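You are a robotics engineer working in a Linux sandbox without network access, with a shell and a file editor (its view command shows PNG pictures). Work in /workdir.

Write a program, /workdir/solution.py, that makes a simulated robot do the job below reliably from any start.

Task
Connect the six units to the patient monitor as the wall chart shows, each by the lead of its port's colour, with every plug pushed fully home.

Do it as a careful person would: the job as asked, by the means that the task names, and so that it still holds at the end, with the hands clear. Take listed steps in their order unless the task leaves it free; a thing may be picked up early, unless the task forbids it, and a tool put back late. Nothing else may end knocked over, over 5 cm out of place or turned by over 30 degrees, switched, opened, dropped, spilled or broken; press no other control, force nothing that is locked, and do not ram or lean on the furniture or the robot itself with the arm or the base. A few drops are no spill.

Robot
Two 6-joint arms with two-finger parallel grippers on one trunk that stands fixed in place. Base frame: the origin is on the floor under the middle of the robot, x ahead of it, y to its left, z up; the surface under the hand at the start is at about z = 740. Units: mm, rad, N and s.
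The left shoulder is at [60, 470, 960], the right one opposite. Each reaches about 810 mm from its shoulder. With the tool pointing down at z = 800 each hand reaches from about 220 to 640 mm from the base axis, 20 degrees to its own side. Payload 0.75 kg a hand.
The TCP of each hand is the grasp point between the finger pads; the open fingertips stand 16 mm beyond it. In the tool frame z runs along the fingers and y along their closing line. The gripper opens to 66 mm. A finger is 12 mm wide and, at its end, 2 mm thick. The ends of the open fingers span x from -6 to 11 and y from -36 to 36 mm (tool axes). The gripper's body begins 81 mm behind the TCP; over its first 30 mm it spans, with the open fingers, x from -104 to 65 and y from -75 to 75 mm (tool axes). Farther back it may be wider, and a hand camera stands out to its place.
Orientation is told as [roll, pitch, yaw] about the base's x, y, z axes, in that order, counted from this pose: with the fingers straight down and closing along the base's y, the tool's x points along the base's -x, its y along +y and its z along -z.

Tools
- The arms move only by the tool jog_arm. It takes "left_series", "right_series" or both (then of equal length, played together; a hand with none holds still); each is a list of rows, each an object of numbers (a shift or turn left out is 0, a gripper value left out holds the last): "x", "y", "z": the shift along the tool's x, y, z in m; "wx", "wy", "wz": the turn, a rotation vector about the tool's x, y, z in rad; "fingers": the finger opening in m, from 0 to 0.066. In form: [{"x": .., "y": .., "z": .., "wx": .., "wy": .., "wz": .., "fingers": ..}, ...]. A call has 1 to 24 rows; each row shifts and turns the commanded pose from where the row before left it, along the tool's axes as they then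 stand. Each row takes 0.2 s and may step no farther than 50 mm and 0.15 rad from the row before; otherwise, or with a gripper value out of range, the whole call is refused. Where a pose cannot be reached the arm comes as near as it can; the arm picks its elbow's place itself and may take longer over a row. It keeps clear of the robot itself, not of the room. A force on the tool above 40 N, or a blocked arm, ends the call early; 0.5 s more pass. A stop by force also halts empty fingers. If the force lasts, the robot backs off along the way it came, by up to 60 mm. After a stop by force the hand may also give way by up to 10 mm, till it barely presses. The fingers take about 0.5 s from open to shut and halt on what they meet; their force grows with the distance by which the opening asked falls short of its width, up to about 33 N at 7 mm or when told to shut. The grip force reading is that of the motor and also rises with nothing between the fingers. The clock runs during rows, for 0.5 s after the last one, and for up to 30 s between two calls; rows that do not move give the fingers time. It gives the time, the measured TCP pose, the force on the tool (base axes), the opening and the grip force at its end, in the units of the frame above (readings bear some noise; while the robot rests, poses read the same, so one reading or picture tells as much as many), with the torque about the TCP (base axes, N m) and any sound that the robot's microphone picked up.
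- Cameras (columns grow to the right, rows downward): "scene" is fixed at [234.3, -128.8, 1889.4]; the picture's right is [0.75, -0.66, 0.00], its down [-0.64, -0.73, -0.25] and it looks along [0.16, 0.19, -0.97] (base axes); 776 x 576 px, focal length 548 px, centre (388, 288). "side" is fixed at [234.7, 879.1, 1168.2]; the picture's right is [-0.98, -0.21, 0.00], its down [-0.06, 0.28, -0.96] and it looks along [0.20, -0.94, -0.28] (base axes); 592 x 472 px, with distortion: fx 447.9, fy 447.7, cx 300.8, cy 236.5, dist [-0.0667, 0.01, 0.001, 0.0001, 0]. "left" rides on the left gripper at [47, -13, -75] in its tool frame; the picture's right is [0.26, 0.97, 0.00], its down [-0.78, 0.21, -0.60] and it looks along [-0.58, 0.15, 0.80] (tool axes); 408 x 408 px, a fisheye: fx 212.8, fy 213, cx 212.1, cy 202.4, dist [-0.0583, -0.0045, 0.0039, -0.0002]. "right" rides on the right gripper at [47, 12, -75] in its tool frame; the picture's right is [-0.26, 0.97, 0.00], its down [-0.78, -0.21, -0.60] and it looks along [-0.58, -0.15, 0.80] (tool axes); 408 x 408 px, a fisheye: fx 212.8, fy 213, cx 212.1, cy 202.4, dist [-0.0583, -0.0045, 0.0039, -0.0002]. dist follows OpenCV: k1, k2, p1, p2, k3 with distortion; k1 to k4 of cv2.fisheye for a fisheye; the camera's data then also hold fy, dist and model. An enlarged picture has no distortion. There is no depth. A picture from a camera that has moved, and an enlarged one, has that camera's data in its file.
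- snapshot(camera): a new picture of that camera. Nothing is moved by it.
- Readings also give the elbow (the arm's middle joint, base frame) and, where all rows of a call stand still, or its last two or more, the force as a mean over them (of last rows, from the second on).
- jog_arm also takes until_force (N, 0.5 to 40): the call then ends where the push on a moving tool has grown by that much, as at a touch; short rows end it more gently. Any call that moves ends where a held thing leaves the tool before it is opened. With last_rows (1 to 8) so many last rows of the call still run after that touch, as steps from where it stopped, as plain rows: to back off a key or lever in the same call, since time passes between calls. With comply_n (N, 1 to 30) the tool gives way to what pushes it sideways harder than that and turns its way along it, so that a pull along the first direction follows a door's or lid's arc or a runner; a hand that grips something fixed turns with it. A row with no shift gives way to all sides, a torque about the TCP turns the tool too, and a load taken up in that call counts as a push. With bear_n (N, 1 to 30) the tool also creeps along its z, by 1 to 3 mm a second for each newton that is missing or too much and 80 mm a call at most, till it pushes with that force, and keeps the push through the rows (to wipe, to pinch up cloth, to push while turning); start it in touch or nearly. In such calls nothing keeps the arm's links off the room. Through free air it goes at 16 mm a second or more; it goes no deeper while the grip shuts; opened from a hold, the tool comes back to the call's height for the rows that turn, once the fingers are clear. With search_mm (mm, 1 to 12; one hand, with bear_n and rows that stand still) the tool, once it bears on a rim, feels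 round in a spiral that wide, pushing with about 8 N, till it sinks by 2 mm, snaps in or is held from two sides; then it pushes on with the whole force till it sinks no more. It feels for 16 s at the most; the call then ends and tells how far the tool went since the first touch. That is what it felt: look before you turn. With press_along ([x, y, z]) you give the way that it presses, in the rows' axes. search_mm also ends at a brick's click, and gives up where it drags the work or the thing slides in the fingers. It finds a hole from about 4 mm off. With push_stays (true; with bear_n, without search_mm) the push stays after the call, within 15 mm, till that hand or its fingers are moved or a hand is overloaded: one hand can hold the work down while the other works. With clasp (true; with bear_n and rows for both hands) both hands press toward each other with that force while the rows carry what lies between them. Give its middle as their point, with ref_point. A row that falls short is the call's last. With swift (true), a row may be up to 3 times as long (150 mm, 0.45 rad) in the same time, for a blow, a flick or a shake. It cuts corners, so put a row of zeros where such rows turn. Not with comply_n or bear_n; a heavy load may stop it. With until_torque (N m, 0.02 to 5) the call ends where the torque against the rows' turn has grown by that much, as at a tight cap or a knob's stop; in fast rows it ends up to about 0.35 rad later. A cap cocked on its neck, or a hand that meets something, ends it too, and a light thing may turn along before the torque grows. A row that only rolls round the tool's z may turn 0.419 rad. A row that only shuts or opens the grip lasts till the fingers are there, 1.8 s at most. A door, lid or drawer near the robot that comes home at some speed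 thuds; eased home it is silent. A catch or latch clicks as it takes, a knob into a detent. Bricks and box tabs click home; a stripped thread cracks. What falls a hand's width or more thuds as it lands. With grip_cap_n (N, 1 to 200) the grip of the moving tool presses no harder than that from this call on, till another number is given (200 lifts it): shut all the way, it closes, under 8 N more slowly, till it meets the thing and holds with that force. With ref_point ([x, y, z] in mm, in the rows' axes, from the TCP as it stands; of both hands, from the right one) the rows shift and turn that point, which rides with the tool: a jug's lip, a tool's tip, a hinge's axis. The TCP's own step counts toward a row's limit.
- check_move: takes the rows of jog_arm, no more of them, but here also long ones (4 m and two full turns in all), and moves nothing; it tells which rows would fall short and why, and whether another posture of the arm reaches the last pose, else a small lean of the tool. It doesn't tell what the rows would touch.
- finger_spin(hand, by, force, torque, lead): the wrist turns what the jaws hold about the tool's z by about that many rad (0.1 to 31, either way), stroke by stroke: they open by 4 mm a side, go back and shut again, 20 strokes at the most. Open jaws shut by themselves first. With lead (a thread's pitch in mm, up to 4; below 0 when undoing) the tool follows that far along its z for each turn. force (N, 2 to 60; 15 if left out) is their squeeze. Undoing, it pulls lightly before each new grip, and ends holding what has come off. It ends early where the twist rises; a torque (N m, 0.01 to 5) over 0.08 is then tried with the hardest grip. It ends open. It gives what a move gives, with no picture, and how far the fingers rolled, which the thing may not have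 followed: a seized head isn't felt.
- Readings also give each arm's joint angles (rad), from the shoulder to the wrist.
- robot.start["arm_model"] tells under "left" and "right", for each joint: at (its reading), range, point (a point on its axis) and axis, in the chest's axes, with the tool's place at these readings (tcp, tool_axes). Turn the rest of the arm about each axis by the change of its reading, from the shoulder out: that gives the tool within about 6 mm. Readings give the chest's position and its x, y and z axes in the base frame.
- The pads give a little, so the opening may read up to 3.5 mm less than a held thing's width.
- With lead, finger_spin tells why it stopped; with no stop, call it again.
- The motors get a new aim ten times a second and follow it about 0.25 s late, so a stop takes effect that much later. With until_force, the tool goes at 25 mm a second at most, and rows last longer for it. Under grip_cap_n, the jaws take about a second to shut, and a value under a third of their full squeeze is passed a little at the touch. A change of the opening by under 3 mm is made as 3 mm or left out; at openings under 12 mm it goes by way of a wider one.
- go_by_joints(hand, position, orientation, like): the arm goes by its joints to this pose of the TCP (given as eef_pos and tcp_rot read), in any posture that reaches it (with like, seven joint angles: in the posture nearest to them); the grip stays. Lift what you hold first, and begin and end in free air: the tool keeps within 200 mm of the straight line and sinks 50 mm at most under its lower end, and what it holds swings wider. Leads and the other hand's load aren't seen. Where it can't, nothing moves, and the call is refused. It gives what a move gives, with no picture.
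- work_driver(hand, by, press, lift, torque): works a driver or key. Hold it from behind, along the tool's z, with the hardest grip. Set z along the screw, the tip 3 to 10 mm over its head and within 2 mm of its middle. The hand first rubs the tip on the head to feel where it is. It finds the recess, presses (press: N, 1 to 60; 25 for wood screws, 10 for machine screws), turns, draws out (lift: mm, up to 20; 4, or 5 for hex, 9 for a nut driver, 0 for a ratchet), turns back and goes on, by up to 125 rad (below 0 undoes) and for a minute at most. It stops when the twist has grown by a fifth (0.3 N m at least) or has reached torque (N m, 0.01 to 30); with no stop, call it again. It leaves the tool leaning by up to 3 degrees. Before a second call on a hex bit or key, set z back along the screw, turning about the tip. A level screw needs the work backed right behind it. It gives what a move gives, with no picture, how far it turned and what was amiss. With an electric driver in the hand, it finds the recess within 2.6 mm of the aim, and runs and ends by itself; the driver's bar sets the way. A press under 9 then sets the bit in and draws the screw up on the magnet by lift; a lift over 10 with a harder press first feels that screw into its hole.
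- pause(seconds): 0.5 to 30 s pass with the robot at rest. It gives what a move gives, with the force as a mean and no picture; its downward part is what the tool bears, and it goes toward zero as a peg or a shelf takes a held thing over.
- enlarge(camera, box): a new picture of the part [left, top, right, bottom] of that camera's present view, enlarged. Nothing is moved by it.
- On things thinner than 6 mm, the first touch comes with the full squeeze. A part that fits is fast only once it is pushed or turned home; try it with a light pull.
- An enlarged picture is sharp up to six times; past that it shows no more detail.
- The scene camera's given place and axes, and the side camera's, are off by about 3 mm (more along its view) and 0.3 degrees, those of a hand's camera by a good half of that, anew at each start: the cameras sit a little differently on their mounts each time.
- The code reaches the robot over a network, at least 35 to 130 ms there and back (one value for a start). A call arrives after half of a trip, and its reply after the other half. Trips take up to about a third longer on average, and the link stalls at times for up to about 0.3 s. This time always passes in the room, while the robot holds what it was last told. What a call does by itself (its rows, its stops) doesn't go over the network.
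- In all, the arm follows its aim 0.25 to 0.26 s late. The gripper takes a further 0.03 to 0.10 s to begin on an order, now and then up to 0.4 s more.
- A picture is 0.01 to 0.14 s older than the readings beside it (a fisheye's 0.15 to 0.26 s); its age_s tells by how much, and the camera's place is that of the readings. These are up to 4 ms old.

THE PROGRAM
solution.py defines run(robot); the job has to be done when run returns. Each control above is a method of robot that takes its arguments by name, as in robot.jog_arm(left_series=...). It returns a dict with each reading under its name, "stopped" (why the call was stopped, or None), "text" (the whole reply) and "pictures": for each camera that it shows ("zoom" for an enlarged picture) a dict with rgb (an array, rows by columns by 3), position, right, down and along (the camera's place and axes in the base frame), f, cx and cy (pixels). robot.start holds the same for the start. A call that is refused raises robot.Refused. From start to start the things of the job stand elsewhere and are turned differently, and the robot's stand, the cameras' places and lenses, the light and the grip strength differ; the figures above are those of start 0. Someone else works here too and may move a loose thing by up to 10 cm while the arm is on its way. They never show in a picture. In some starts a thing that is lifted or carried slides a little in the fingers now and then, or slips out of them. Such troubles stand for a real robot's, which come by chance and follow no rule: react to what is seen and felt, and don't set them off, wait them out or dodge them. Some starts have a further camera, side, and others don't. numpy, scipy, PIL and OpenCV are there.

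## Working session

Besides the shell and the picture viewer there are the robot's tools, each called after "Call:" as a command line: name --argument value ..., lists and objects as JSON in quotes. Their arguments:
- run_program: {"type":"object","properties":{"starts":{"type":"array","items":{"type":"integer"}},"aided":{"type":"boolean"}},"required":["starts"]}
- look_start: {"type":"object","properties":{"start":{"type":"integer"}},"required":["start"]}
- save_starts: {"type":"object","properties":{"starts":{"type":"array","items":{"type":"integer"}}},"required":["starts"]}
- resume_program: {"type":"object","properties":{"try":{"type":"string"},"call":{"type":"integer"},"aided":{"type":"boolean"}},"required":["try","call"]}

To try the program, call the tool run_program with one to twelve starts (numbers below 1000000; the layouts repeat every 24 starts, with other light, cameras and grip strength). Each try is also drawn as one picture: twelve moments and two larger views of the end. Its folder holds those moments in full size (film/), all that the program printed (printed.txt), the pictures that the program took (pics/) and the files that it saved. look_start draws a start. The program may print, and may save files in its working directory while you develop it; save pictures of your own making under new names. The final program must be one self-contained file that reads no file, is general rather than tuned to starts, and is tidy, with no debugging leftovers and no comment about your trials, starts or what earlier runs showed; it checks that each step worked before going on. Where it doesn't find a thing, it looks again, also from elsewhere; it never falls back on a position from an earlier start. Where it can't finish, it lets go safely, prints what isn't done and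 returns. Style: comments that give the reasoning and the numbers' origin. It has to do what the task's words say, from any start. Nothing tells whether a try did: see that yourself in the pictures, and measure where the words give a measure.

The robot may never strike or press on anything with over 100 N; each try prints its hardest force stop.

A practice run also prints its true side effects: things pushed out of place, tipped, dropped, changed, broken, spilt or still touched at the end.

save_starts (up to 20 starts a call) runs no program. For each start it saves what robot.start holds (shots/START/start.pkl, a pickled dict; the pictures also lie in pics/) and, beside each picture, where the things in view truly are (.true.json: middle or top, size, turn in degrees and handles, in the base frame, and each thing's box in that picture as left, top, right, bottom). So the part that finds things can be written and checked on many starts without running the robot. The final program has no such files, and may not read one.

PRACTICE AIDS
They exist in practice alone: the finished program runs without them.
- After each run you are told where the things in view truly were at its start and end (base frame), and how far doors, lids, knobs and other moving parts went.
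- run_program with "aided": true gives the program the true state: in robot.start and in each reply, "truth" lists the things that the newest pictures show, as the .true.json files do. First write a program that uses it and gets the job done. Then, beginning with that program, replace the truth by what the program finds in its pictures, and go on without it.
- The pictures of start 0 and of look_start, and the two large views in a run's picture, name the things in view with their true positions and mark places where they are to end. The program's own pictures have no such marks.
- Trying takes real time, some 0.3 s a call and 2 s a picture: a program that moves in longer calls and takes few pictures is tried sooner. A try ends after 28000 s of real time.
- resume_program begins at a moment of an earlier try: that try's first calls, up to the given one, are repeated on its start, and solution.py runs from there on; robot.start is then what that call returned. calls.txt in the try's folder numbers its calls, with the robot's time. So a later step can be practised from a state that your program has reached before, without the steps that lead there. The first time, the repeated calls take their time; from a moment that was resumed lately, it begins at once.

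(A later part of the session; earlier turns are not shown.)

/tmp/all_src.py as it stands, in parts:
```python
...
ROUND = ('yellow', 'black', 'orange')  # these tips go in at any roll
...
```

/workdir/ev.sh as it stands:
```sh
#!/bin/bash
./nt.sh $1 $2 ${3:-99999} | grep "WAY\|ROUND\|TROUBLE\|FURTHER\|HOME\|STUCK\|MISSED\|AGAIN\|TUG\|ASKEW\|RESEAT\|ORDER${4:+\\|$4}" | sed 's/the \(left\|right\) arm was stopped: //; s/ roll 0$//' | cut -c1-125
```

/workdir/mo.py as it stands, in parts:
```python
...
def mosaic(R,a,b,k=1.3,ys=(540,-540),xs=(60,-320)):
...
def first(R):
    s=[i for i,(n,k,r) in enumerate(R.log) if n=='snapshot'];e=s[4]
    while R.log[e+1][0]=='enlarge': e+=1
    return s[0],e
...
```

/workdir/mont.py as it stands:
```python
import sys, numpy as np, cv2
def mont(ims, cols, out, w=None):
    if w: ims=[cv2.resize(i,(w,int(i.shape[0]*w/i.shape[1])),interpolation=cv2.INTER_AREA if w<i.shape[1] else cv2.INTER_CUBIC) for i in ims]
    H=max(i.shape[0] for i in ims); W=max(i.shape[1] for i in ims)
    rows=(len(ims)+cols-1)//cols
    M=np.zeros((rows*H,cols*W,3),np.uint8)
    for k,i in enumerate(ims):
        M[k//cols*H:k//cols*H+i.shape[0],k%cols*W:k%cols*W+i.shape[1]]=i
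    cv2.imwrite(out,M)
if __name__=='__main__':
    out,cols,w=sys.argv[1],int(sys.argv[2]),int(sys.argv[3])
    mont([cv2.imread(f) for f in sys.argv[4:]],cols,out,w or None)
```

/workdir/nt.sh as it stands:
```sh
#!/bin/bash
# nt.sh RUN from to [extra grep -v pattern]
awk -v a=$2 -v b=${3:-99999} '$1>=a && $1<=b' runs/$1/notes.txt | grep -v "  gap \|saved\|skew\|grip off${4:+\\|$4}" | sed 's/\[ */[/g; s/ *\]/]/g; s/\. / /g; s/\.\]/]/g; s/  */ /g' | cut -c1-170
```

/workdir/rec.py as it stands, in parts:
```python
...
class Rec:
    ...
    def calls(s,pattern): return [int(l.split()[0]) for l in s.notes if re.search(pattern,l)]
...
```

View /workdir/v/a.png

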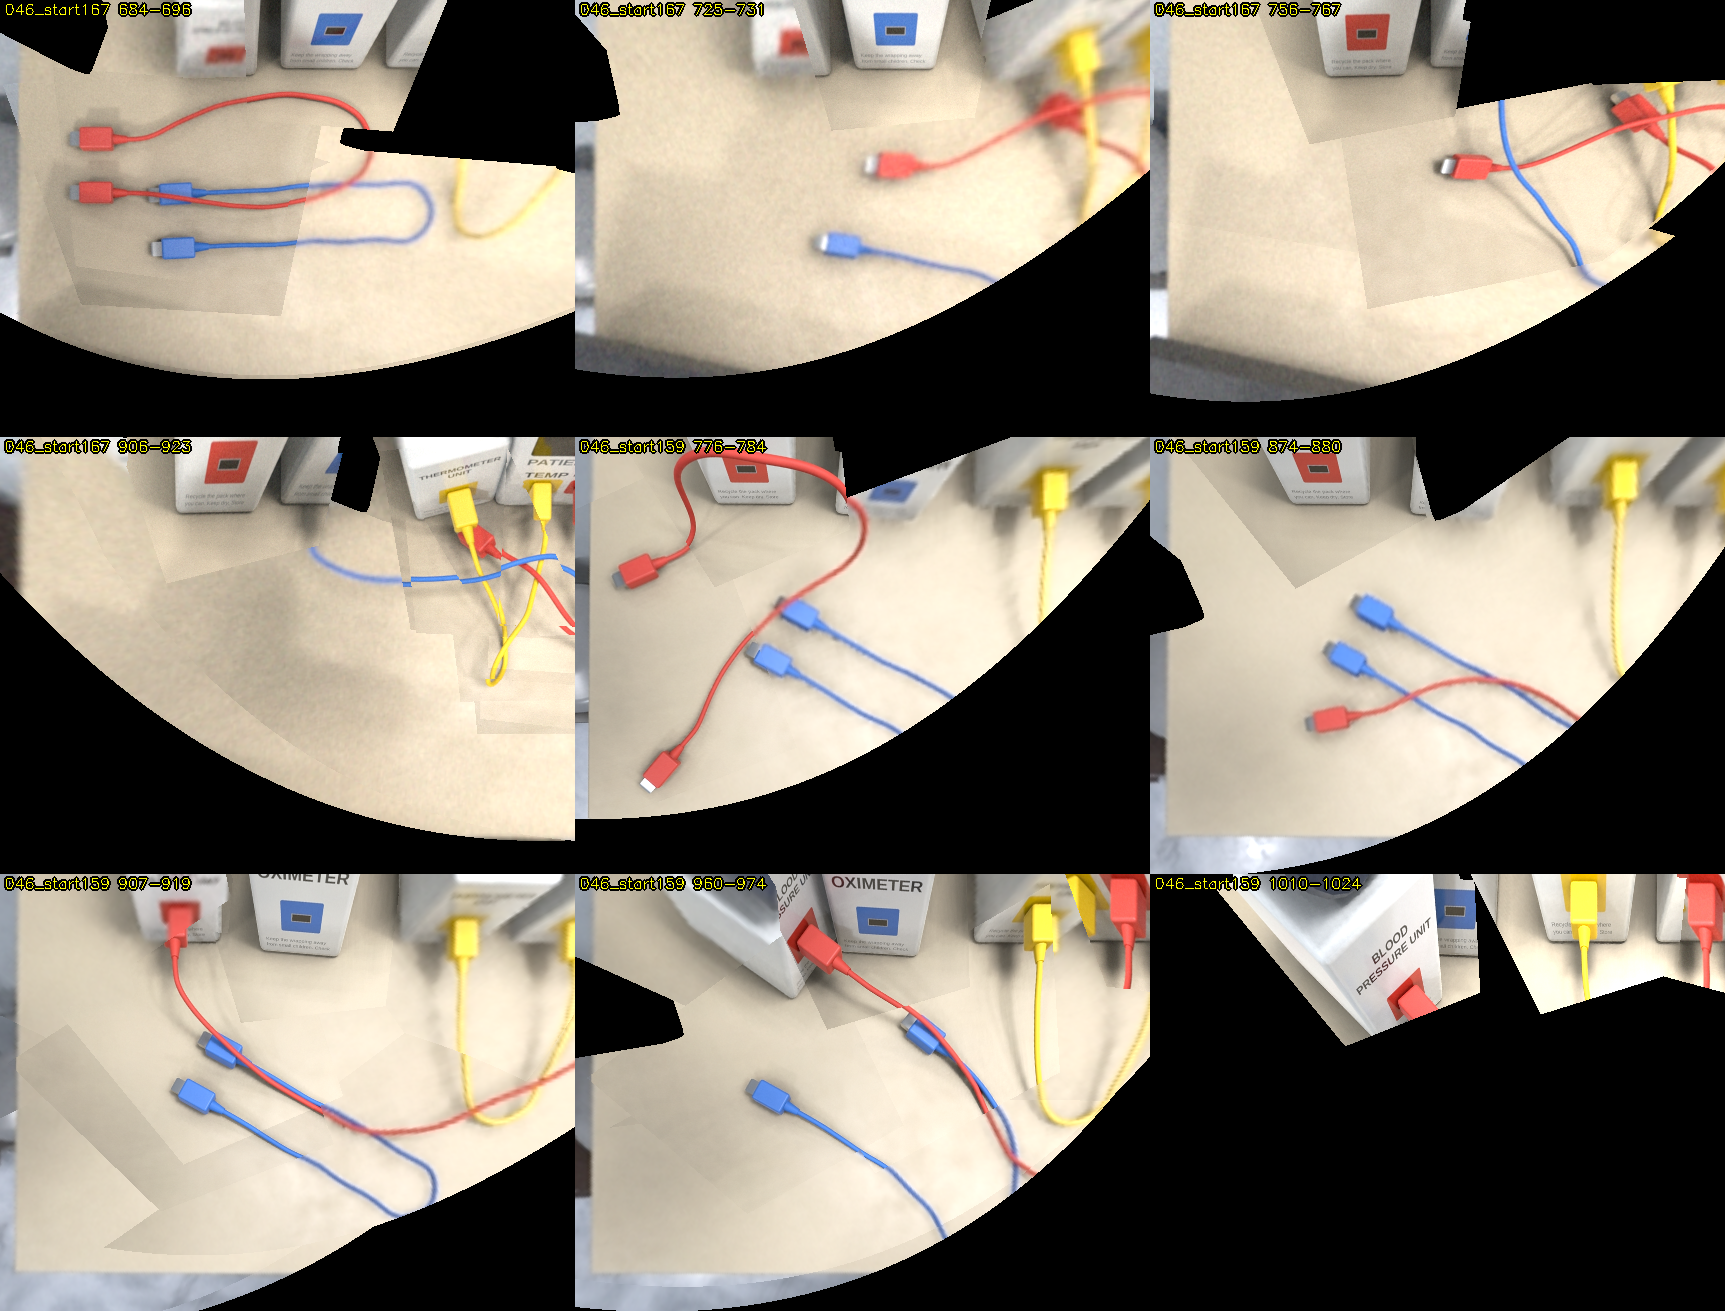

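```bash
cd /workdir && for s in 146 170 150 153; do echo == $s; ./ev.sh 046_start$s 0 | cut -c1-110 | awk '{ if ($2=="HOME") print $1,$2,$3,$4; else print }'; done
```

```text
== 146
88 ROUND yellow aloft [333 -110 738 5 1 129] right [20 0 0 6] [399 -154 -81]
210 ORDER ('yellow', 'orange', 'blue', 'red', 'black', 'green')
216 WAY yellow monitor [402 -160 746 -1 3 -76] right [45 0 0 1] 
248 HOME yellow monitor
257 WAY yellow yellow [335 45 745 -2 -0 66] left [25 0 0 1] 
288 STUCK yellow yellow [16.4 -1.4 -0.4]
310 AGAIN yel/yel stuck
331 AGAIN yel/yel home
342 ROUND orange orange [382 -32 745 -2 -1 -103] right [0 0 0 6] [358 -66 -103] pivot
386 STUCK orange orange [22.5 0.3 -2]
406 AGAIN ora/ora home
416 WAY orange monitor [474 -134 746 2 -0 37] right [45 0 0 1] 
446 HOME orange monitor
456 WAY blue monitor [348 377 746 2 -1 95] left [45 0 0 1] 
489 STUCK blue monitor [8 1.1 0]
507 AGAIN blu/mon stuck
518 WAY blue blue [327 288 743 4 1 91] left [45 0 0 1] 
543 HOME blue blue
551 ROUND red monitor [257 237 746 -1 0 95] left [0 0 12 6] [286 242 95] pivot
565 RESEAT
589 HOME red monitor
597 ROUND red red [219 224 747 0 -0 102] left [0 0 20 6] [288 266 82] pivot
630 HOME red red
639 WAY black monitor [486 -347 747 -2 1 -55] right [45 0 0 1] 
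663 STUCK black monitor [8.7 -0.3 -0.4]
675 AGAIN bla/mon home
685 WAY black black [444 -371 747 -2 1 -56] right [25 0 0 1] 
712 HOME black black
720 WAY green monitor [393 -436 746 -1 -0 -103] right [45 0 0 1] 
747 HOME green monitor
769 TROUBLE no loose green plug was found
803 TROUBLE no loose green plug was found
819 TUG green [242 -303 746 0 0 20] [277 -268 746 0 0 20] right [0 0 0 2] [428 -324 746 0 0 20]
866 TROUBLE no loose green plug was found
882 TUG green [245 -323 746 0 0 20] [278 -286 746 0 0 20] right [0 0 0 2] [423 -302 746 0 0 20]
925 WAY green green [319 -379 744 1 4 -109] right [25 0 0 1] 
955 STUCK green green [15.3 -5 -1.4]
968 AGAIN gre/gre home
== 170
87 ROUND yellow aloft [332 -111 737 6 2 129] right [20 0 0 6] [399 -154 -81]
213 ORDER ('yellow', 'orange', 'blue', 'red', 'black', 'green')
220 WAY yellow monitor [401 -154 746 -4 2 -79] right [45 0 0 1] 
255 HOME yellow monitor
266 WAY yellow yellow [345 51 740 -2 1 69] left [25 0 0 1] 
294 HOME yellow yellow
304 ROUND orange orange [382 -32 746 -2 -0 -103] right [0 0 0 6] [358 -66 -103] pivot
348 HOME orange orange
362 WAY orange monitor [468 -136 746 1 2 40] right [45 0 0 1] 
392 HOME orange monitor
402 WAY blue monitor [348 377 745 3 -4 96] left [45 0 0 1] 
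427 HOME blue monitor
435 WAY blue blue [327 286 743 4 -1 92] left [45 0 0 1] 
459 HOME blue blue
472 ROUND red monitor [256 238 746 -0 -1 96] left [0 0 12 6] [286 243 96] pivot
487 RESEAT
509 HOME red monitor
520 ROUND red red [219 224 745 -3 -1 102] left [0 0 20 6] [288 266 82] pivot
553 HOME red red
562 WAY black monitor [484 -345 748 -2 0 -52] right [45 0 0 1] 
589 HOME black monitor
597 WAY black black [444 -370 747 -1 1 -57] right [25 0 0 1] 
626 HOME black black
634 WAY green monitor [393 -436 747 -1 0 -102] right [45 0 0 1] 
659 HOME green monitor
681 TROUBLE no loose green plug was found
716 TROUBLE no loose green plug was found
732 TUG green [256 -290 746 0 0 20] [292 -254 746 0 0 20] right [20 0 0 2] [433 -251 746 0 0 20]
779 TUG green [458 -391 749 88 6 -58] [434 -339 746 0 0 -70] right [20 0 0 2] [385 -286 746 0 0 -70]
811 ROUND green green [357 -382 751 89 12 -97] right [20 1 -90 6] [357 -200 -97] 
845 WAY green green [423 -339 747 3 0 -19] right [25 0 0 1] 
872 HOME green green
== 150
73 ROUND green off [398 -393 747 -4 0 -115] right [20 0 0 6] [279 -373 -75]
102 ROUND orange aloft [399 144 746 -2 1 -81] left [20 0 0 6] [336 -105 -92]
200 ORDER ('orange', 'yellow', 'green', 'black', 'blue', 'red')
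206 WAY orange monitor [380 208 748 0 0 80] left [45 0 0 1] 
235 HOME orange monitor
245 WAY orange orange [330 -107 743 8 12 -76] right [45 0 0 1] 
247 WAY orange orange [330 -111 751 17 2 -76] right [45 0 0 1] 
276 STUCK orange orange [29 6.5 -0.4]
291 AGAIN ora/ora stuck
309 AGAIN ora/ora home
326 ROUND yellow yellow [235 52 746 1 0 118] left [0 0 12 6] [266 141 98] pivot
367 HOME yellow yellow
375 WAY yellow monitor [373 232 745 1 1 23] left [45 0 0 1] 
403 HOME yellow monitor
412 ROUND green monitor [365 -324 747 -3 -1 -118] right [-25 0 0 6] [382 65 -58] 
441 WAY green monitor [390 62 748 -36 2 14] left [45 0 6 1] 
453 TROUBLE the fingers shut on 22 mm, not on the green plug alone
470 WAY green monitor [387 58 750 -30 -2 22] left [45 0 0 1] 
482 TROUBLE the fingers shut on 0 mm, not on the green plug alone
503 TUG green [387 58 750 -30 -2 22] [344 40 747 0 0 -110] left [20 0 0 2] [286 82 747 0 0 -110]
528 WAY green monitor [391 39 745 -36 -3 5] left [45 0 6 1] 
556 HOME green monitor
566 ROUND green green [320 -7 744 94 12 -57] left [20 0 -90 6] [293 54 -57] 
569 ROUND green green [322 -10 749 -77 1 -58] left [20 0 90 6] [294 51 -58] 
594 ROUND green green [290 45 745 -76 -0 -78] right [20 1 90 6] [342 -137 -78] 
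620 WAY green green [352 -137 741 11 6 -114] right [35 0 0 1] 
624 TROUBLE the green plug lies out of reach
640 ROUND green green [352 -139 743 85 -1 -116] right [0 1 -90 6] [410 -172 -76] 
668 TROUBLE the green plug lies out of reach
687 ROUND black monitor [333 -90 752 -1 3 12] left [0 0 -12 6] [310 61 52] pivot
704 RESEAT
730 HOME black monitor
739 WAY black black [351 -96 752 -1 4 -56] right [45 0 0 1] 
764 HOME black black
773 WAY blue monitor [414 414 747 4 -2 78] left [45 0 0 1] 
798 HOME blue monitor
806 WAY blue blue [366 321 744 1 -1 79] left [25 0 0 1] 
830 HOME blue blue
838 WAY red monitor [400 570 747 -0 0 63] left [45 0 0 1] 
862 HOME red monitor
870 WAY red red [362 533 747 -1 -1 81] left [45 0 0 1] 
896 HOME red red
929 ROUND green green [436 -147 742 8 0 -96] right [0 0 12 6] [289 -81 -56] pivot
931 TROUBLE the green plug lies out of reach
951 ROUND green green [437 -147 740 10 2 -94] right [0 0 0 6] [290 -81 -94] pivot
953 TROUBLE the green plug lies out of reach
968 TUG green [437 -147 740 10 2 -94] [434 -97 747 0 0 -60] right [0 1 28 2] [375 -75 747 0 0 -60]
1002 WAY green green [385 -123 747 15 -4 -95] right [25 0 0 1] 
1004 ROUND green green [384 -125 749 90 2 -93] right [20 1 -90 6] [388 -35 -73] 
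1039 ROUND green green [393 -40 742 84 4 -76] left [-25 1 -90 6] [332 -67 -76] 
1043 ROUND green green [391 -39 736 0 -1 -76] right [20 0 0 6] [301 -35 -96] pivot
1046 ROUND green green [391 -44 747 88 8 -77] left [-25 1 -90 6] [330 -71 -77] 
1050 TROUBLE the green plug is no longer where it was
1070 ROUND green green [393 -39 742 85 2 -76] left [20 0 -90 6] [337 53 -76] 
1103 ROUND green green [342 41 746 4 -8 -101] right [-25 0 0 6] [308 -47 -101] pivot
1141 HOME green green
== 153
88 ROUND orange aloft [420 -16 746 -2 -1 -64] right [0 0 12 6] [466 -260 -78]
193 ORDER ('orange', 'yellow', 'blue', 'red', 'black', 'green')
201 WAY orange monitor [422 -30 743 94 2 81] right [45 0 -90 1] 
232 HOME orange monitor
240 WAY orange orange [447 -251 751 -11 12 -55] right [35 0 0 1] 
275 HOME orange orange
284 WAY yellow monitor [324 19 746 -0 1 104] right [45 0 0 1] 
319 HOME yellow monitor
331 ROUND yellow yellow [279 8 746 -6 -1 104] left [0 0 12 6] [366 55 64] pivot
369 HOME yellow yellow
378 ROUND blue monitor [409 231 746 6 -0 120] left [30 1 -12 6] [436 -69 80] 
382 TROUBLE the left arm cannot follow a line
404 ROUND blue monitor [408 231 747 1 2 119] left [30 1 -12 6] [430 -39 79] 
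432 WAY blue monitor [412 -24 746 -39 1 145] right [45 0 9 1] 
463 HOME blue monitor
476 ROUND blue blue [370 136 743 90 1 134] left [20 1 -90 6] [394 171 114] 
502 TROUBLE the blue plug lies out of reach
516 ROUND blue blue [400 168 744 93 0 115] left [20 1 -90 6] [377 133 115] 
541 TROUBLE the blue plug lies out of reach
558 TROUBLE the blue plug lies out of reach
573 TUG blue [374 143 744 90 2 129] [403 101 747 0 0 100] left [20 1 0 2] [394 -64 747 0 0 100]
645 ROUND blue blue [324 -21 744 5 -3 156] left [0 0 0 6] [390 114 -44] pivot
648 TROUBLE the blue plug lies out of reach
666 TUG blue [324 -21 744 5 -3 156] [375 -44 747 0 0 130] right [20 0 0 2] [430 -115 747 0 0 130]
698 ROUND red monitor [257 217 749 0 2 106] left [0 0 12 6] [286 223 86] pivot
713 RESEAT
735 HOME red monitor
756 ROUND red red [213 204 747 -2 -1 106] left [0 0 28 6] [279 186 86] pivot
788 HOME red red
798 ROUND black monitor [476 -318 749 -4 -1 -96] right [20 0 0 6] [476 -318 -76] pivot
831 HOME black monitor
839 WAY black black [433 -269 748 -3 -1 -91] right [35 0 0 1] 
863 HOME black black
875 WAY green monitor [417 -439 749 0 -1 -82] right [45 0 0 1] 
899 HOME green monitor
910 WAY green green [379 -379 749 6 2 -78] right [25 0 0 1] 
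938 HOME green green
971 ROUND blue blue [346 -85 744 84 -3 179] right [0 0 -90 6] [370 103 119] 
1009 ROUND blue blue [384 49 745 90 11 105] left [20 1 -90 6] [313 97 105] 
1040 ROUND blue blue [343 30 744 89 16 127] left [0 1 -90 6] [403 194 87] 
1042 ROUND blue blue [341 33 750 89 3 126] left [20 1 -90 6] [401 197 86] 
1084 ROUND blue blue [385 64 744 90 4 97] left [20 0 -90 6] [285 105 97] 
1119 ROUND blue blue [300 72 744 89 3 120] left [0 1 -90 6] [395 212 80] 
1150 WAY blue blue [393 108 744 -14 6 65] left [45 0 0 1] 
1152 ROUND blue blue [390 113 748 90 3 64] right [30 0 -102 6] [360 -46 64] 
1184 ROUND blue blue [348 -34 743 90 1 102] left [0 1 -90 6] [373 154 62] 
1216 ROUND blue blue [397 92 744 96 0 52] right [20 0 -90 6] [302 -48 52] 
1219 TROUBLE the right arm cannot follow a line
1240 ROUND blue blue [399 94 743 95 3 50] left [20 0 -90 6] [339 -70 10] 
1298 ROUND blue blue [362 -56 752 58 -0 48] left [-25 0 -58 6] [286 21 88] pivot
1313 ASKEW [294 147 747 0 0 68]
1337 ROUND blue blue [357 66 744 93 5 17] left [20 0 -90 6] [326 -93 -23] 
1369 WAY blue blue [358 -75 746 39 -0 0] left [45 0 -39 1] 
1381 TROUBLE the fingers shut on 21 mm, not on the blue plug alone
1405 WAY blue blue [358 -73 751 48 -3 -2] left [45 0 -48 1] 
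1419 ASKEW None
1442 TUG blue [358 -73 751 48 -3 -2] [310 -78 747 0 0 100] right [20 0 0 2] [314 5 747 0 0 100]
1476 WAY blue blue [370 -3 747 32 -1 -23] left [45 0 -2 1] 
1502 HOME blue blue
```

```bash
cd /workdir && cat nt.sh; cat rec.py | head -60; ls runs | tail -80 | tr '\n' ' '; for r in runs/04[0-6]_start*; do n=$(./ev.sh $(basename $r) 0 | grep "ROUND \(red\|blue\|green\)" | awk '{gsub(/\[/,"");r=$8<0?-$8:$8; if (r>=58) print}' | wc -l); [ $n -gt 0 ] && echo $r $n; done
```

```text
#!/bin/bash
# nt.sh RUN from to [extra grep -v pattern]
awk -v a=$2 -v b=${3:-99999} '$1>=a && $1<=b' runs/$1/notes.txt | grep -v "  gap \|saved\|skew\|grip off${4:+\\|$4}" | sed 's/\[ */[/g; s/ *\]/]/g; s/\. / /g; s/\.\]/]/g; s/  */ /g' | cut -c1-170
"""offline access to a run: Rec(run).view(call) / .state(call) with the classes of src/"""
import sys,pickle,glob,re,copy,cv2,numpy as np
from mont import mont
src=''.join(re.sub(r'^from (\w+) import \*\n+','',open(f).read(),flags=re.M)+'\n' for f in sorted(glob.glob('/workdir/src/m*.py'))+['/workdir/exp/log.py'])
open('/tmp/all_src.py','w').write(src);exec(compile(src,'/tmp/all_src.py','exec'))
def note(*a): pass
class U(pickle.Unpickler):
    def persistent_load(s,p): return globals().get(p,Trouble)
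class Rec:
    def __init__(s,run):
        s.dir=f'/workdir/runs/{run}';s.log=pickle.load(open(s.dir+'/log.pkl','rb'))
        m=re.search(r'restored (\S+)/state_(\d+)',open(s.dir+'/printed.txt').read());s.base=int(m.group(2)) if m else 0
        s.states={int(f.split('_')[-1][:-4]):f for f in glob.glob(s.dir+'/state_*.pkl')}
        if m: s.states.setdefault(s.base,f'/workdir/runs/{m.group(1)}/state_{s.base}.pkl')
        s.notes=[l.rstrip('\n') for l in open(s.dir+'/notes.txt')]
    def calls(s,pattern): return [int(l.split()[0]) for l in s.notes if re.search(pattern,l)]
    def state(s,n):
        B=U(open(s.states[max([k for k in s.states if k<=n] or [min(s.states)])],'rb')).load()
        for k,v in dict(rounds=collections.Counter(),on_top=set(B.draped)).items(): B.__dict__.setdefault(k,v)
        return B
    def colour(s,n): return [l.split()[2] for l in s.notes if re.match(r'\d+ (WAY|ROUND)',l) and int(l.split()[0])<=n][-1]
    def at(s,n):
        B=s.state(n);r=[r for _,_,r in s.log[:n-s.base+1] if 'left_eef_pos' in r][-1]
        for a in B.arms: a.read(r)
        return B
    def picture(s,n):
        p=dict(list(s.log[n-s.base][2]['pictures'].values())[0])
        if p['rgb'] is None:
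            fs=sorted(glob.glob(s.dir+'/pics/*.png'),key=lambda f:int(f.split('/')[-1].split('_')[0]))
            after=sum(len(r.get('pictures',{})) for _,_,r in s.log[n-s.base:]);p['rgb']=cv2.imread(fs[-after])[:,:,::-1]
        if p['rgb'].ndim<3: p['rgb']=cv2.imdecode(p['rgb'],1)
        return p
    def view(s,n,B=None):
        B=B or s.at(n);return View(s.picture(n),B.arms[s.log[n-s.base][1]['camera']=='right'])
def draw(view,fit=None,text='',w=408,gamma=.7,P=None):
    im=(255*np.clip(view.rgb[:,:,::-1]/220,0,1)**gamma).astype(np.uint8);k=w/im.shape[1];im=cv2.resize(im,None,fx=k,fy=k,interpolation=cv2.INTER_CUBIC)
    dot=lambda p,c:cv2.circle(im,tuple(np.clip((np.array(p)+.5)*k*8-4,-9999,99999).astype(int).tolist()),int(8*max(1,k*.7)),c,-1,cv2.LINE_AA,3)
    if fit is not None and hasattr(fit,'debug'):
        Q,edges,normals,good,seen=fit.debug
        for p,e,n,g,s in zip(view.project(apply(fit.pose,Q)),edges,normals,good,seen):
            dot(p,(255,128,0) if not s else (0,255,0) if g and abs((p-e)@n)<1.5 else (255,0,255))
    for p in [] if P is None else view.project(P): dot(p,(255,255,0))
    im=im[::-1,::-1].copy();cv2.putText(im,text,(4,16),0,.5,(0,0,0),3);cv2.putText(im,text,(4,16),0,.5,(0,255,255),1);return im
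040_start57 040_start59 040_start60 040_start62 040_start63 040_start64 040_start65 040_start67 040_start68 040_start69 040_start70 040_start71 041_start72 041_start74 041_start75 041_start76 041_start78 041_start79 041_start80 041_start81 041_start85 041_start89 041_start90 041_start95 042_start102 042_start106 042_start107 042_start108 042_start110 042_start111 042_start112 042_start115 042_start116 042_start117 042_start118 042_start97 043_start120 043_start122 043_start123 043_start126 043_start129 043_start133 043_start134 043_start137 043_start139 043_start141 043_start142 043_start143 044_start134 044_start142 044_start2 044_start26 044_start33 044_start62 044_start70 044_start9 045_start0 045_start141 045_start142 045_start17 045_start2 045_start3 045_start4 045_start6 045_start62 045_start70 045_start8 045_start9 046_start146 046_start147 046_start150 046_start153 046_start157 046_start158 046_start159 046_start161 046_start166 046_start167 046_start170 046_start190 runs/040_start64 1
runs/041_start74 1
runs/041_start75 2
runs/041_start81 5
runs/041_start85 3
runs/041_start89 2
runs/043_start129 4
runs/043_start133 27
runs/043_start137 2
runs/046_start147 1
runs/046_start150 8
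runs/046_start153 14
runs/046_start157 8
runs/046_start159 1
runs/046_start170 1
```

```bash
cd /workdir && for a in "043_start133 green\|black" "046_start157 green\|black" "043_start129 blue" "041_start81 blue" "041_start85 green" ; do set -- $a; echo == $1; ./ev.sh $1 0 | grep "$2" | cut -c1-100 | sed 's/ROUND/R/; s/TROUBLE/T/; s/monitor/mon/' | head -30; done
```

```text
== 043_start133
74 R green off [478 -446 747 -2 -1 -117] right [20 0 0 6] [358 -457 -77]
165 ORDER ('orange', 'yellow', 'black', 'green', 'blue', 'red')
368 WAY black mon [483 -356 748 -2 2 -66] right [45 0 0 1] 
393 HOME black mon [11.5 -0.7 -0.3]
401 WAY black black [441 -373 748 -2 1 -65] right [25 0 0 1] 
426 HOME black black [11.2 -0.4 -0.4]
441 R green mon [378 -287 742 -64 5 -49] right [20 0 90 6] [394 48 31] 
474 R green mon [356 -46 742 -36 2 -52] left [20 0 6 6] [382 -12 -32] pivot
478 R green mon [359 -51 751 -40 -1 -52] left [20 0 10 6] [384 -17 -32] pivot
511 STUCK green mon [9.2 -1 0.1]
554 TUG green [497 -174 743 87 2 -48] [466 -137 747 0 0 -50] right [0 0 0 2] [385 13 747 0 0 -50]
636 R green green [432 -48 741 -57 -19 -45] right [0 0 57 6] [398 -22 -45] pivot
639 R green green [427 -56 752 90 10 -30] left [30 0 -102 6] [364 -34 -30] 
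716 T no loose green plug was found
751 T no loose green plug was found
768 TUG green [328 24 747 0 0 120] [384 12 747 0 0 120] left [20 1 0 2] [438 59 747 0 0 120]
819 R green green [442 16 745 30 0 -81] right [0 0 -0 6] [353 4 -41] pivot
823 R green green [441 11 744 -38 -17 -82] left [45 0 38 6] [315 55 -102] 
829 R green green [442 7 750 -69 20 -57] right [20 0 90 6] [349 25 -77] 
847 TUG green [442 7 750 -69 20 -57] [440 45 747 0 0 -70] left [20 0 0 2] [432 105 747 0 0 -70]
902 R green green [375 69 744 86 5 -82] right [-25 0 -90 6] [373 -143 -102] 
960 R green green [387 -111 742 87 12 -69] right [20 1 -90 6] [365 -175 -89] 
1178 R green green [385 -111 742 85 4 -75] right [20 1 -90 6] [363 -174 -95] 
1210 R green green [387 -123 742 87 3 -75] right [20 1 -90 6] [366 -186 -95] 
1242 R green green [388 -130 743 87 2 -74] right [20 1 -90 6] [366 -193 -94] 
1274 WAY green green [390 -134 742 17 10 -70] right [25 0 0 1] 
1276 R green green [387 -136 752 88 11 -71] right [20 1 -90 6] [365 -199 -91] 
1309 R green green [388 -140 743 -87 18 -66] right [20 1 90 6] [363 -174 -86] 
1312 R green green [388 -141 751 -89 8 -69] right [20 0 90 6] [396 -200 -69] 
1316 R green green [387 -142 751 90 10 -69] right [20 1 -90 6] [328 -150 -89] 
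== 046_start157
76 R green off [479 -447 747 -3 0 -117] right [20 0 0 6] [359 -458 -77]
204 ORDER ('orange', 'yellow', 'green', 'black', 'blue', 'red')
429 R green mon [537 -435 745 -64 -3 -19] right [20 0 90 6] [408 62 101] 
457 WAY green mon [421 50 752 -58 4 106] right [45 0 28 1] 
481 R green mon [425 54 746 -62 -2 110] left [30 1 70 6] [348 -47 110] 
509 R green mon [373 -48 750 -65 5 98] right [-25 1 90 6] [457 -218 38] 
511 T the green plug is no longer where it was
526 R green mon [374 -45 746 -65 1 99] right [20 0 90 6] [458 -215 39] 
554 R green mon [468 -230 751 -69 4 30] right [-25 1 90 6] [372 29 70] 
557 T the green plug is no longer where it was
573 R green mon [468 -230 752 -67 -0 30] right [20 0 90 6] [372 29 90] 
600 R green mon [384 22 745 -63 -2 100] right [30 0 78 6] [315 -139 80] 
630 WAY green mon [309 -134 739 -55 -9 80] right [45 0 40 1] 
632 R green mon [313 -138 752 -60 -0 82] right [20 0 90 6] [413 27 62] 
660 WAY black mon [485 -356 747 -3 5 -65] right [45 0 0 1] 
685 HOME black mon [11.8 -0.9 -0.2]
693 WAY black black [427 -342 747 -2 0 -59] right [25 0 0 1] 
717 HOME black black [11.1 -0.7 -0.2]
904 TUG green [419 17 751 -61 1 82] [414 -32 747 0 0 70] right [20 0 0 2] [357 -60 747 0 0 70]
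938 R green mon [368 -15 753 -56 4 78] right [20 0 26 6] [368 -15 78] pivot
945 T the fingers shut on 21 mm, not on the green plug alone
969 R green mon [370 -13 747 -53 1 79] right [20 0 23 6] [370 -13 79] pivot
1003 HOME green mon [13.5 -1.1 0.5]
1011 WAY green green [367 -321 748 -0 -1 -75] right [25 0 0 1] 
1036 HOME green green [15.4 -1.1 -1.2]
== 043_start129
158 ORDER ('orange', 'yellow', 'blue', 'red', 'black', 'green')
404 R blue blue [447 -10 743 -3 -2 68] left [0 0 -12 6] [309 391 108] pivot
438 HOME blue blue [10.7 0.3 -0.9]
446 T the blue plug lies out of reach
460 T the blue plug lies out of reach
477 TUG blue [389 -4 750 89 9 -88] [389 39 748 0 0 -80] left [20 0 0 2] [334 110 748 0 0 -80]
503 R blue mon [338 64 748 -1 0 -96] right [0 0 12 6] [378 11 -16] pivot
506 WAY blue mon [337 62 752 17 10 -94] left [45 0 -17 1] 
530 MISSED blue mon [0.4 -1.6 -0.6]
553 R blue mon [466 -18 749 -90 -1 -40] left [-25 1 90 6] [401 0 -40] 
557 R blue mon [465 -17 749 90 2 -40] left [30 0 -78 6] [365 25 -40] 
584 R blue mon [364 18 758 91 -21 -45] left [20 0 -90 6] [329 42 -45] 
586 R blue mon [365 16 749 90 -3 -45] left [20 0 -90 6] [330 39 -45] 
611 R blue mon [349 36 745 -1 11 -64] right [0 0 12 6] [419 -12 -24] pivot
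651 HOME blue mon [10.9 1.2 -0.1]
== 041_start81
163 ORDER ('orange', 'yellow', 'blue', 'red', 'black', 'green')
428 R blue blue [432 2 746 5 1 74] left [0 0 -12 6] [355 415 94] pivot
462 HOME blue blue [10.5 -0.5 0.4]
470 R blue mon [351 -14 744 89 -1 -112] right [0 0 -59 6] [351 -14 108] pivot
475 R blue mon [350 -16 750 -90 -5 -114] right [0 0 60 6] [350 -16 26] pivot
480 R blue mon [351 -16 750 91 -0 -112] right [0 0 -61 6] [351 -16 108] pivot
500 T the blue plug is not seen in the fingers
516 R blue mon [341 -5 745 82 3 159] right [20 0 -82 6] [370 1 119] pivot
534 T the blue plug is not seen in the fingers
557 TUG blue [341 -5 745 82 3 159] [397 -2 748 0 0 160] left [45 1 0 2] [456 9 748 0 0 160]
578 R blue mon [387 25 746 89 7 166] right [0 0 -89 6] [422 1 106] pivot
595 T the blue plug is not seen in the fingers
618 TUG blue [387 25 746 89 7 166] [421 149 748 0 0 10] left [45 0 0 2] [412 310 748 0 0 10]
652 T the blue plug lies out of reach
669 TUG blue [395 73 742 4 -2 -155] [432 96 748 0 0 -150] left [20 1 0 2] [403 253 748 0 0 -150]
718 R blue mon [336 232 748 -47 8 -160] left [20 0 17 6] [336 232 -0] pivot
721 R blue mon [333 228 751 0 27 -168] left [20 0 0 6] [333 228 -8] pivot
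759 HOME blue mon [9.4 0.5 -0.1]
== 041_start85
75 R green off [478 -447 745 -7 -2 -118] right [20 0 0 6] [359 -458 -78]
178 ORDER ('orange', 'yellow', 'black', 'green', 'blue', 'red')
419 R green mon [536 -429 750 -69 1 -15] right [45 0 54 6] [536 -429 -15] pivot
427 T the fingers shut on 21 mm, not on the green plug alone
441 R green mon [535 -430 750 -68 -1 -16] right [45 0 53 6] [535 -430 -16] pivot
461 T the green plug is not seen in the fingers
483 TUG green [535 -430 750 -68 -1 -16] [424 -223 746 0 0 20] right [20 0 0 2] [296 -180 746 0 0 20]
509 WAY green mon [413 -8 747 -2 1 39] right [45 0 0 1] 
535 HOME green mon [14.1 -0.1 0.3]
557 R green green [243 -24 739 -0 -24 100] right [0 0 12 6] [301 -46 80] pivot
561 R green green [246 -24 764 92 11 107] right [20 0 -62 6] [331 -43 87] pivot
563 R green green [247 -14 762 -2 -0 108] right [0 0 0 6] [300 -37 88] pivot
565 T the green plug lies out of reach
579 R green green [242 -13 746 1 0 111] right [0 0 12 6] [300 -36 91] pivot
621 STUCK green green [11.6 -0.8 -0.9]
```

```bash
cd /workdir && export OMP_NUM_THREADS=1; python3 mo.py 1.05 3 "046_start153:[(370,377,120),(422,431,60),(464,475,100),(960,970,40),(1105,1118,80),(1465,1475,80)]" "046_start150:[(404,411,-280),(432,440,-80),(557,565,-60),(611,619,-80),(918,928,-80),(1092,1102,-20)]"
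```

```text
(no output)
```

View /workdir/v/a.png

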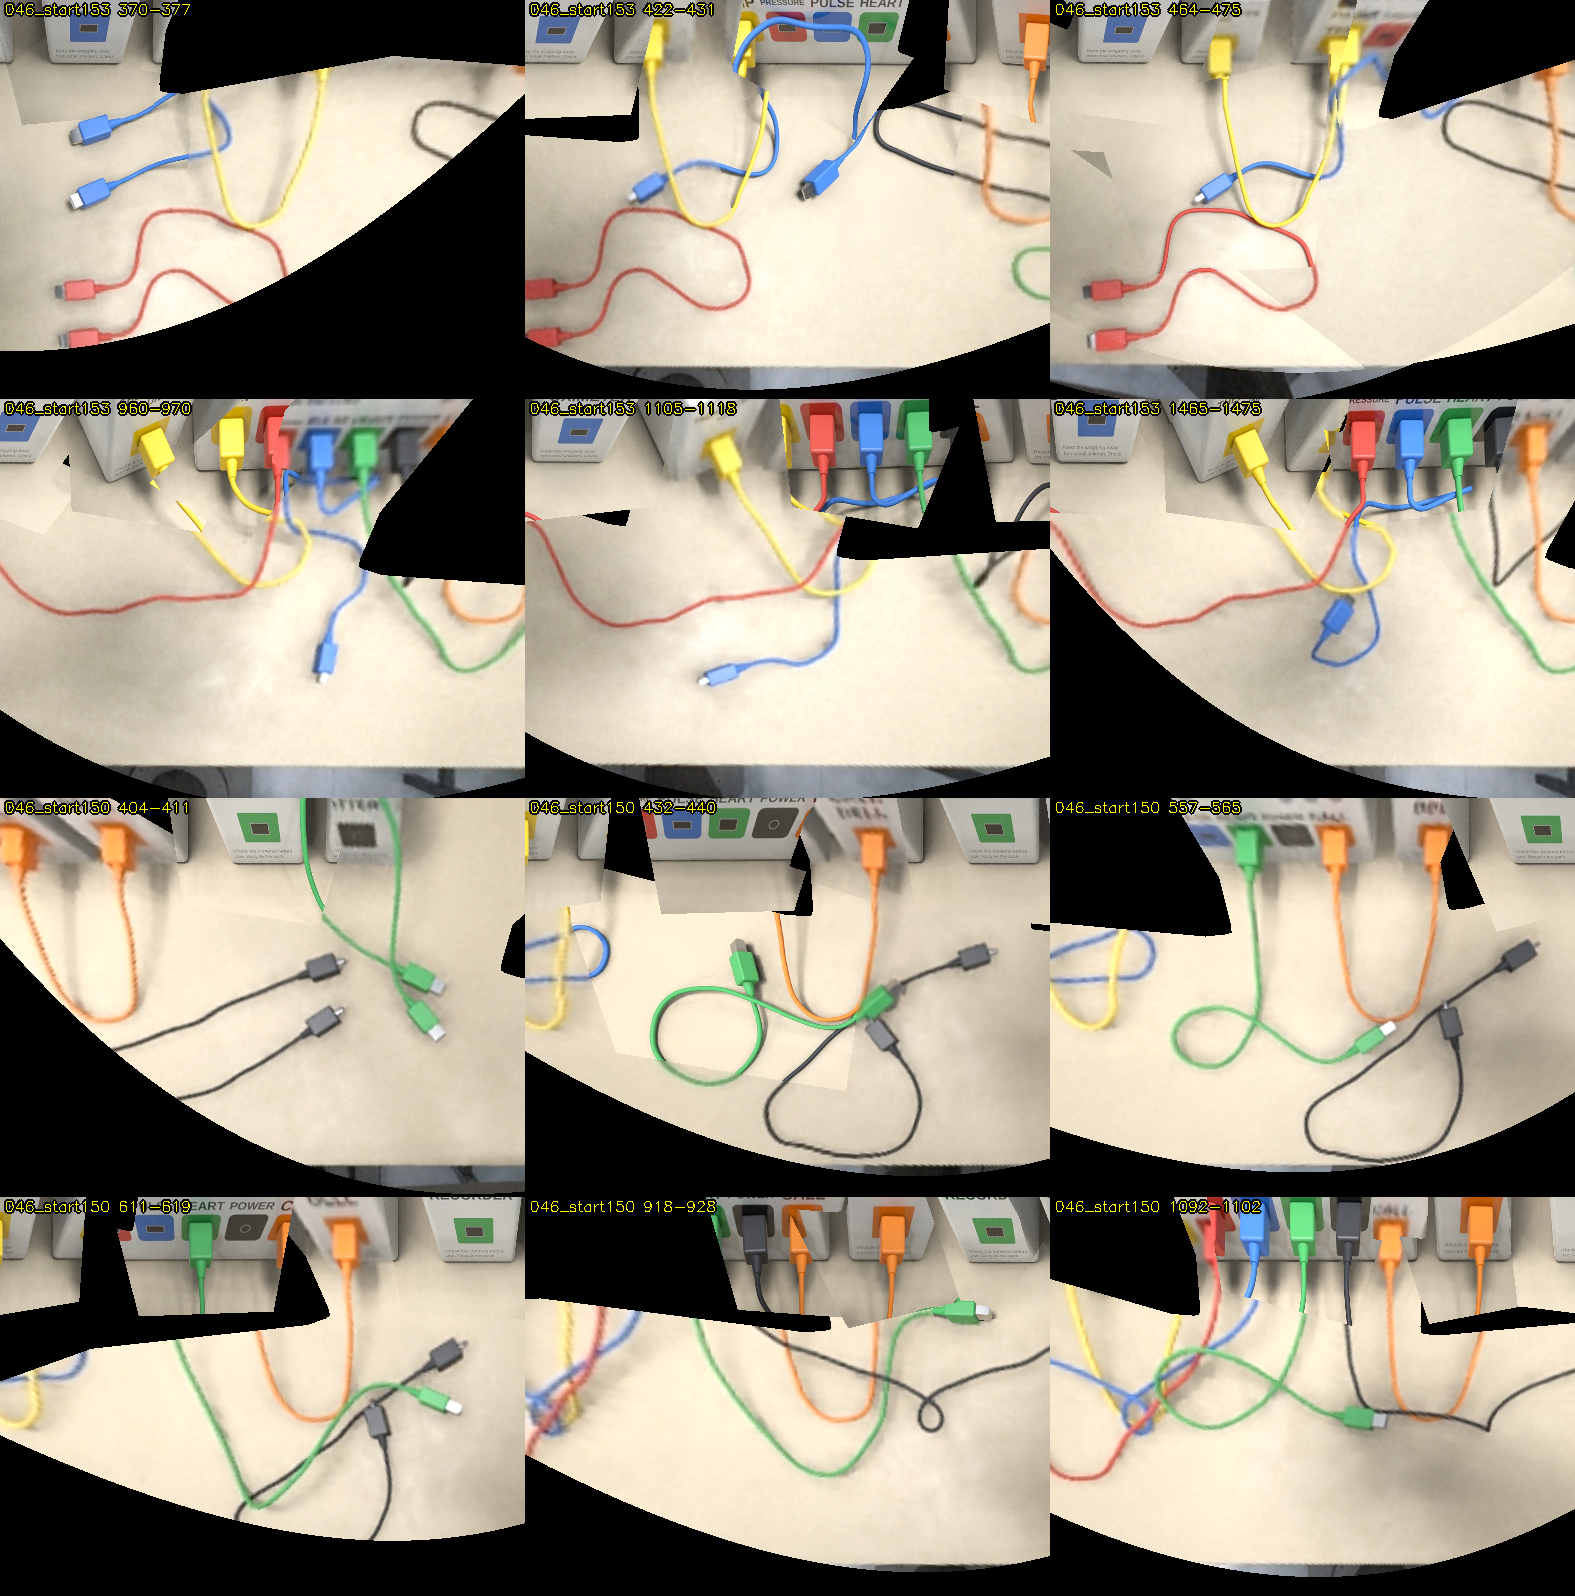

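```bash
cd /workdir && export OMP_NUM_THREADS=1; for r in 046_start161 043_start137 042_start102 043_start126 042_start111 040_start63; do echo == $r; c=$(./ev.sh $r 0 | grep " off " | head -1 | awk '{print $3}'); o=blue; [ $c = green ] && o=black;  [ $c = black ] && o=green; [ $c = blue ] && o=red; ./ev.sh $r 0 | grep "$c\|$o" | grep -v HOME| cut -c1-100 | sed 's/ROUND/R/; s/TROUBLE/T/; s/monitor/mon/' | head -14; done
```

```text
== 046_start161
80 R green off [395 -608 745 -2 0 -125] right [20 0 0 6] [276 -596 -85]
241 ORDER ('orange', 'yellow', 'blue', 'red', 'green', 'black')
779 WAY green mon [368 -593 740 2 -6 -74] right [45 0 0 1] 
806 STUCK green mon [11.3 0.1 -0.4]
841 WAY green green [344 -293 745 -1 -2 -90] right [25 0 0 1] 
877 WAY black mon [395 -446 747 -2 4 -97] right [45 0 0 1] 
909 WAY black black [361 -404 747 -3 3 -75] right [25 0 0 1] 
== 043_start137
80 R green off [396 -608 746 -3 0 -126] right [20 0 0 6] [276 -597 -86]
203 ORDER ('orange', 'yellow', 'blue', 'red', 'black', 'green')
833 WAY black mon [396 -447 747 -3 -0 -99] right [45 0 0 1] 
869 WAY black black [355 -390 747 -2 -1 -74] right [25 0 0 1] 
905 WAY green mon [371 -582 746 -1 1 -48] right [45 0 0 1] 
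948 R green green [307 -359 742 87 1 -123] right [20 1 -90 6] [340 -332 -103] 
979 WAY green green [340 -329 747 -5 0 -117] right [25 0 0 1] 
982 R green green [338 -329 749 70 -2 -117] right [20 0 -90 6] [284 -264 -117] 
1017 WAY green green [306 -266 746 2 -1 -113] right [25 0 0 1] 
== 042_start102
72 R green off [401 -393 743 -6 3 -115] right [20 0 0 6] [281 -372 -75]
165 ORDER ('orange', 'yellow', 'black', 'green', 'blue', 'red')
393 R black mon [379 -234 749 -3 1 -72] right [20 0 0 6] [422 64 28] 
429 WAY black mon [420 62 747 1 -2 27] left [45 0 0 1] 
464 WAY black black [314 -193 752 -2 -3 -66] right [45 0 0 1] 
496 R green mon [366 -329 747 -3 -0 -126] right [45 1 0 6] [384 91 -86] 
529 R green mon [337 140 751 2 -10 115] left [0 0 0 6] [337 140 95] pivot
580 STUCK green mon [9.5 0.5 0.2]
608 R green green [377 70 744 7 1 -110] left [20 0 0 6] [343 -19 -110] 
638 WAY green green [343 -11 747 7 2 -71] right [25 0 0 1] 
667 STUCK green green [13.2 -0.2 -1.6]
== 043_start126
73 R green off [399 -392 748 -3 1 -115] right [20 0 0 6] [279 -373 -75]
169 ORDER ('orange', 'yellow', 'black', 'green', 'blue', 'red')
400 R black mon [378 -234 747 3 0 -74] right [20 0 0 6] [391 65 26] 
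429 WAY black mon [390 62 747 -3 -0 29] left [45 0 0 1] 
463 WAY black black [320 -199 754 1 -0 -64] right [45 0 0 1] 
500 R green mon [377 -175 749 16 -19 -97] right [20 0 0 6] [321 -82 -97] 
502 R green mon [377 -179 748 1 4 -86] right [20 0 0 6] [322 -57 -66] 
530 WAY green mon [334 -90 746 -7 -2 -89] left [45 0 0 1] 
570 T the green plug lies out of reach
588 T the green plug lies out of reach
603 TUG green [284 -128 745 93 0 -142] [323 -88 747 0 0 -110] right [20 1 0 2] [402 -111 747 0 0 -11
632 T the green plug lies out of reach
647 TUG green [372 -145 745 86 -2 -119] [395 -95 747 0 0 80] right [20 0 0 2] [338 -32 747 0 0 80]
675 WAY green green [333 -85 743 -3 2 -96] right [25 0 0 1] 
== 042_start111
77 R red off [526 517 748 2 -1 114] left [20 1 0 6] [407 535 74]
186 ORDER ('yellow', 'orange', 'green', 'black', 'blue', 'red')
547 WAY blue mon [481 409 746 3 -3 70] left [45 0 0 1] 
580 WAY blue blue [430 388 747 -1 -1 77] left [25 0 0 1] 
615 R red mon [569 540 749 0 -1 124] left [20 0 0 6] [537 531 84] pivot
658 WAY red red [439 501 748 -2 -1 84] left [25 0 0 1] 
== 040_start63
156 ORDER ('yellow', 'orange', 'green', 'black', 'blue', 'red')
163 WAY yellow mon [396 120 747 -3 -0 76] left [45 0 0 1] 
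201 WAY yellow yellow [353 246 745 -17 8 96] left [35 0 0 1] 
209 T the fingers shut on 13 mm, not on the yellow plug alone
221 WAY yellow yellow [358 236 745 -0 -4 113] left [25 0 0 1] 
261 WAY orange mon [440 -34 749 -3 -1 -99] left [45 0 0 1] 
304 WAY orange orange [438 -93 747 0 2 -30] right [45 0 0 1] 
338 R green mon [345 -228 748 -3 3 -108] right [45 0 0 6] [446 30 -8] 
358 WAY green mon [446 32 749 -1 0 -2] left [45 0 0 1] 
395 WAY green green [303 -211 749 0 2 -110] right [45 0 0 1] 
430 R black mon [423 -339 754 -0 3 -78] right [45 0 0 6] [437 -250 -38] 
458 R black mon [443 -268 750 -3 1 -63] right [-25 1 0 6] [418 -234 -43] 
477 R black mon [422 -249 755 -1 3 -65] right [20 0 0 6] [367 -211 -65] 
495 R black mon [397 -243 749 -3 1 -71] right [20 0 0 6] [422 -277 -71] bash: [: =: unary operator expected
bash: [: =: unary operator expected
bash: [: =: unary operator expected
```

```bash
cd /workdir && export OMP_NUM_THREADS=1; python3 - <<'E'
from mo import *
ims=[]
for run,y,b in (('046_start157',-320,(416,428)),('046_start161',-320,(765,778)),('046_start150',-320,(404,411)),('046_start159',320,(776,784))):
    R=Rec(run);f=first(R)
    n=[c for c in R.calls('(WAY|ROUND) (green|red) monitor') if c>=b[1]][0]
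    n2=[c for c in R.calls('(WAY|ROUND) (green green|red red)') if c>=b[1]][0]
    if run=='046_start157': n2=457
    for a,e in (f,b,(n2-12,n2-1)): ims.append(mosaic(R,a,e,1.,(y+260,y-260),(140,-280)))
mont(ims,3,'v/a.png')
E
```

```text
(no output)
```

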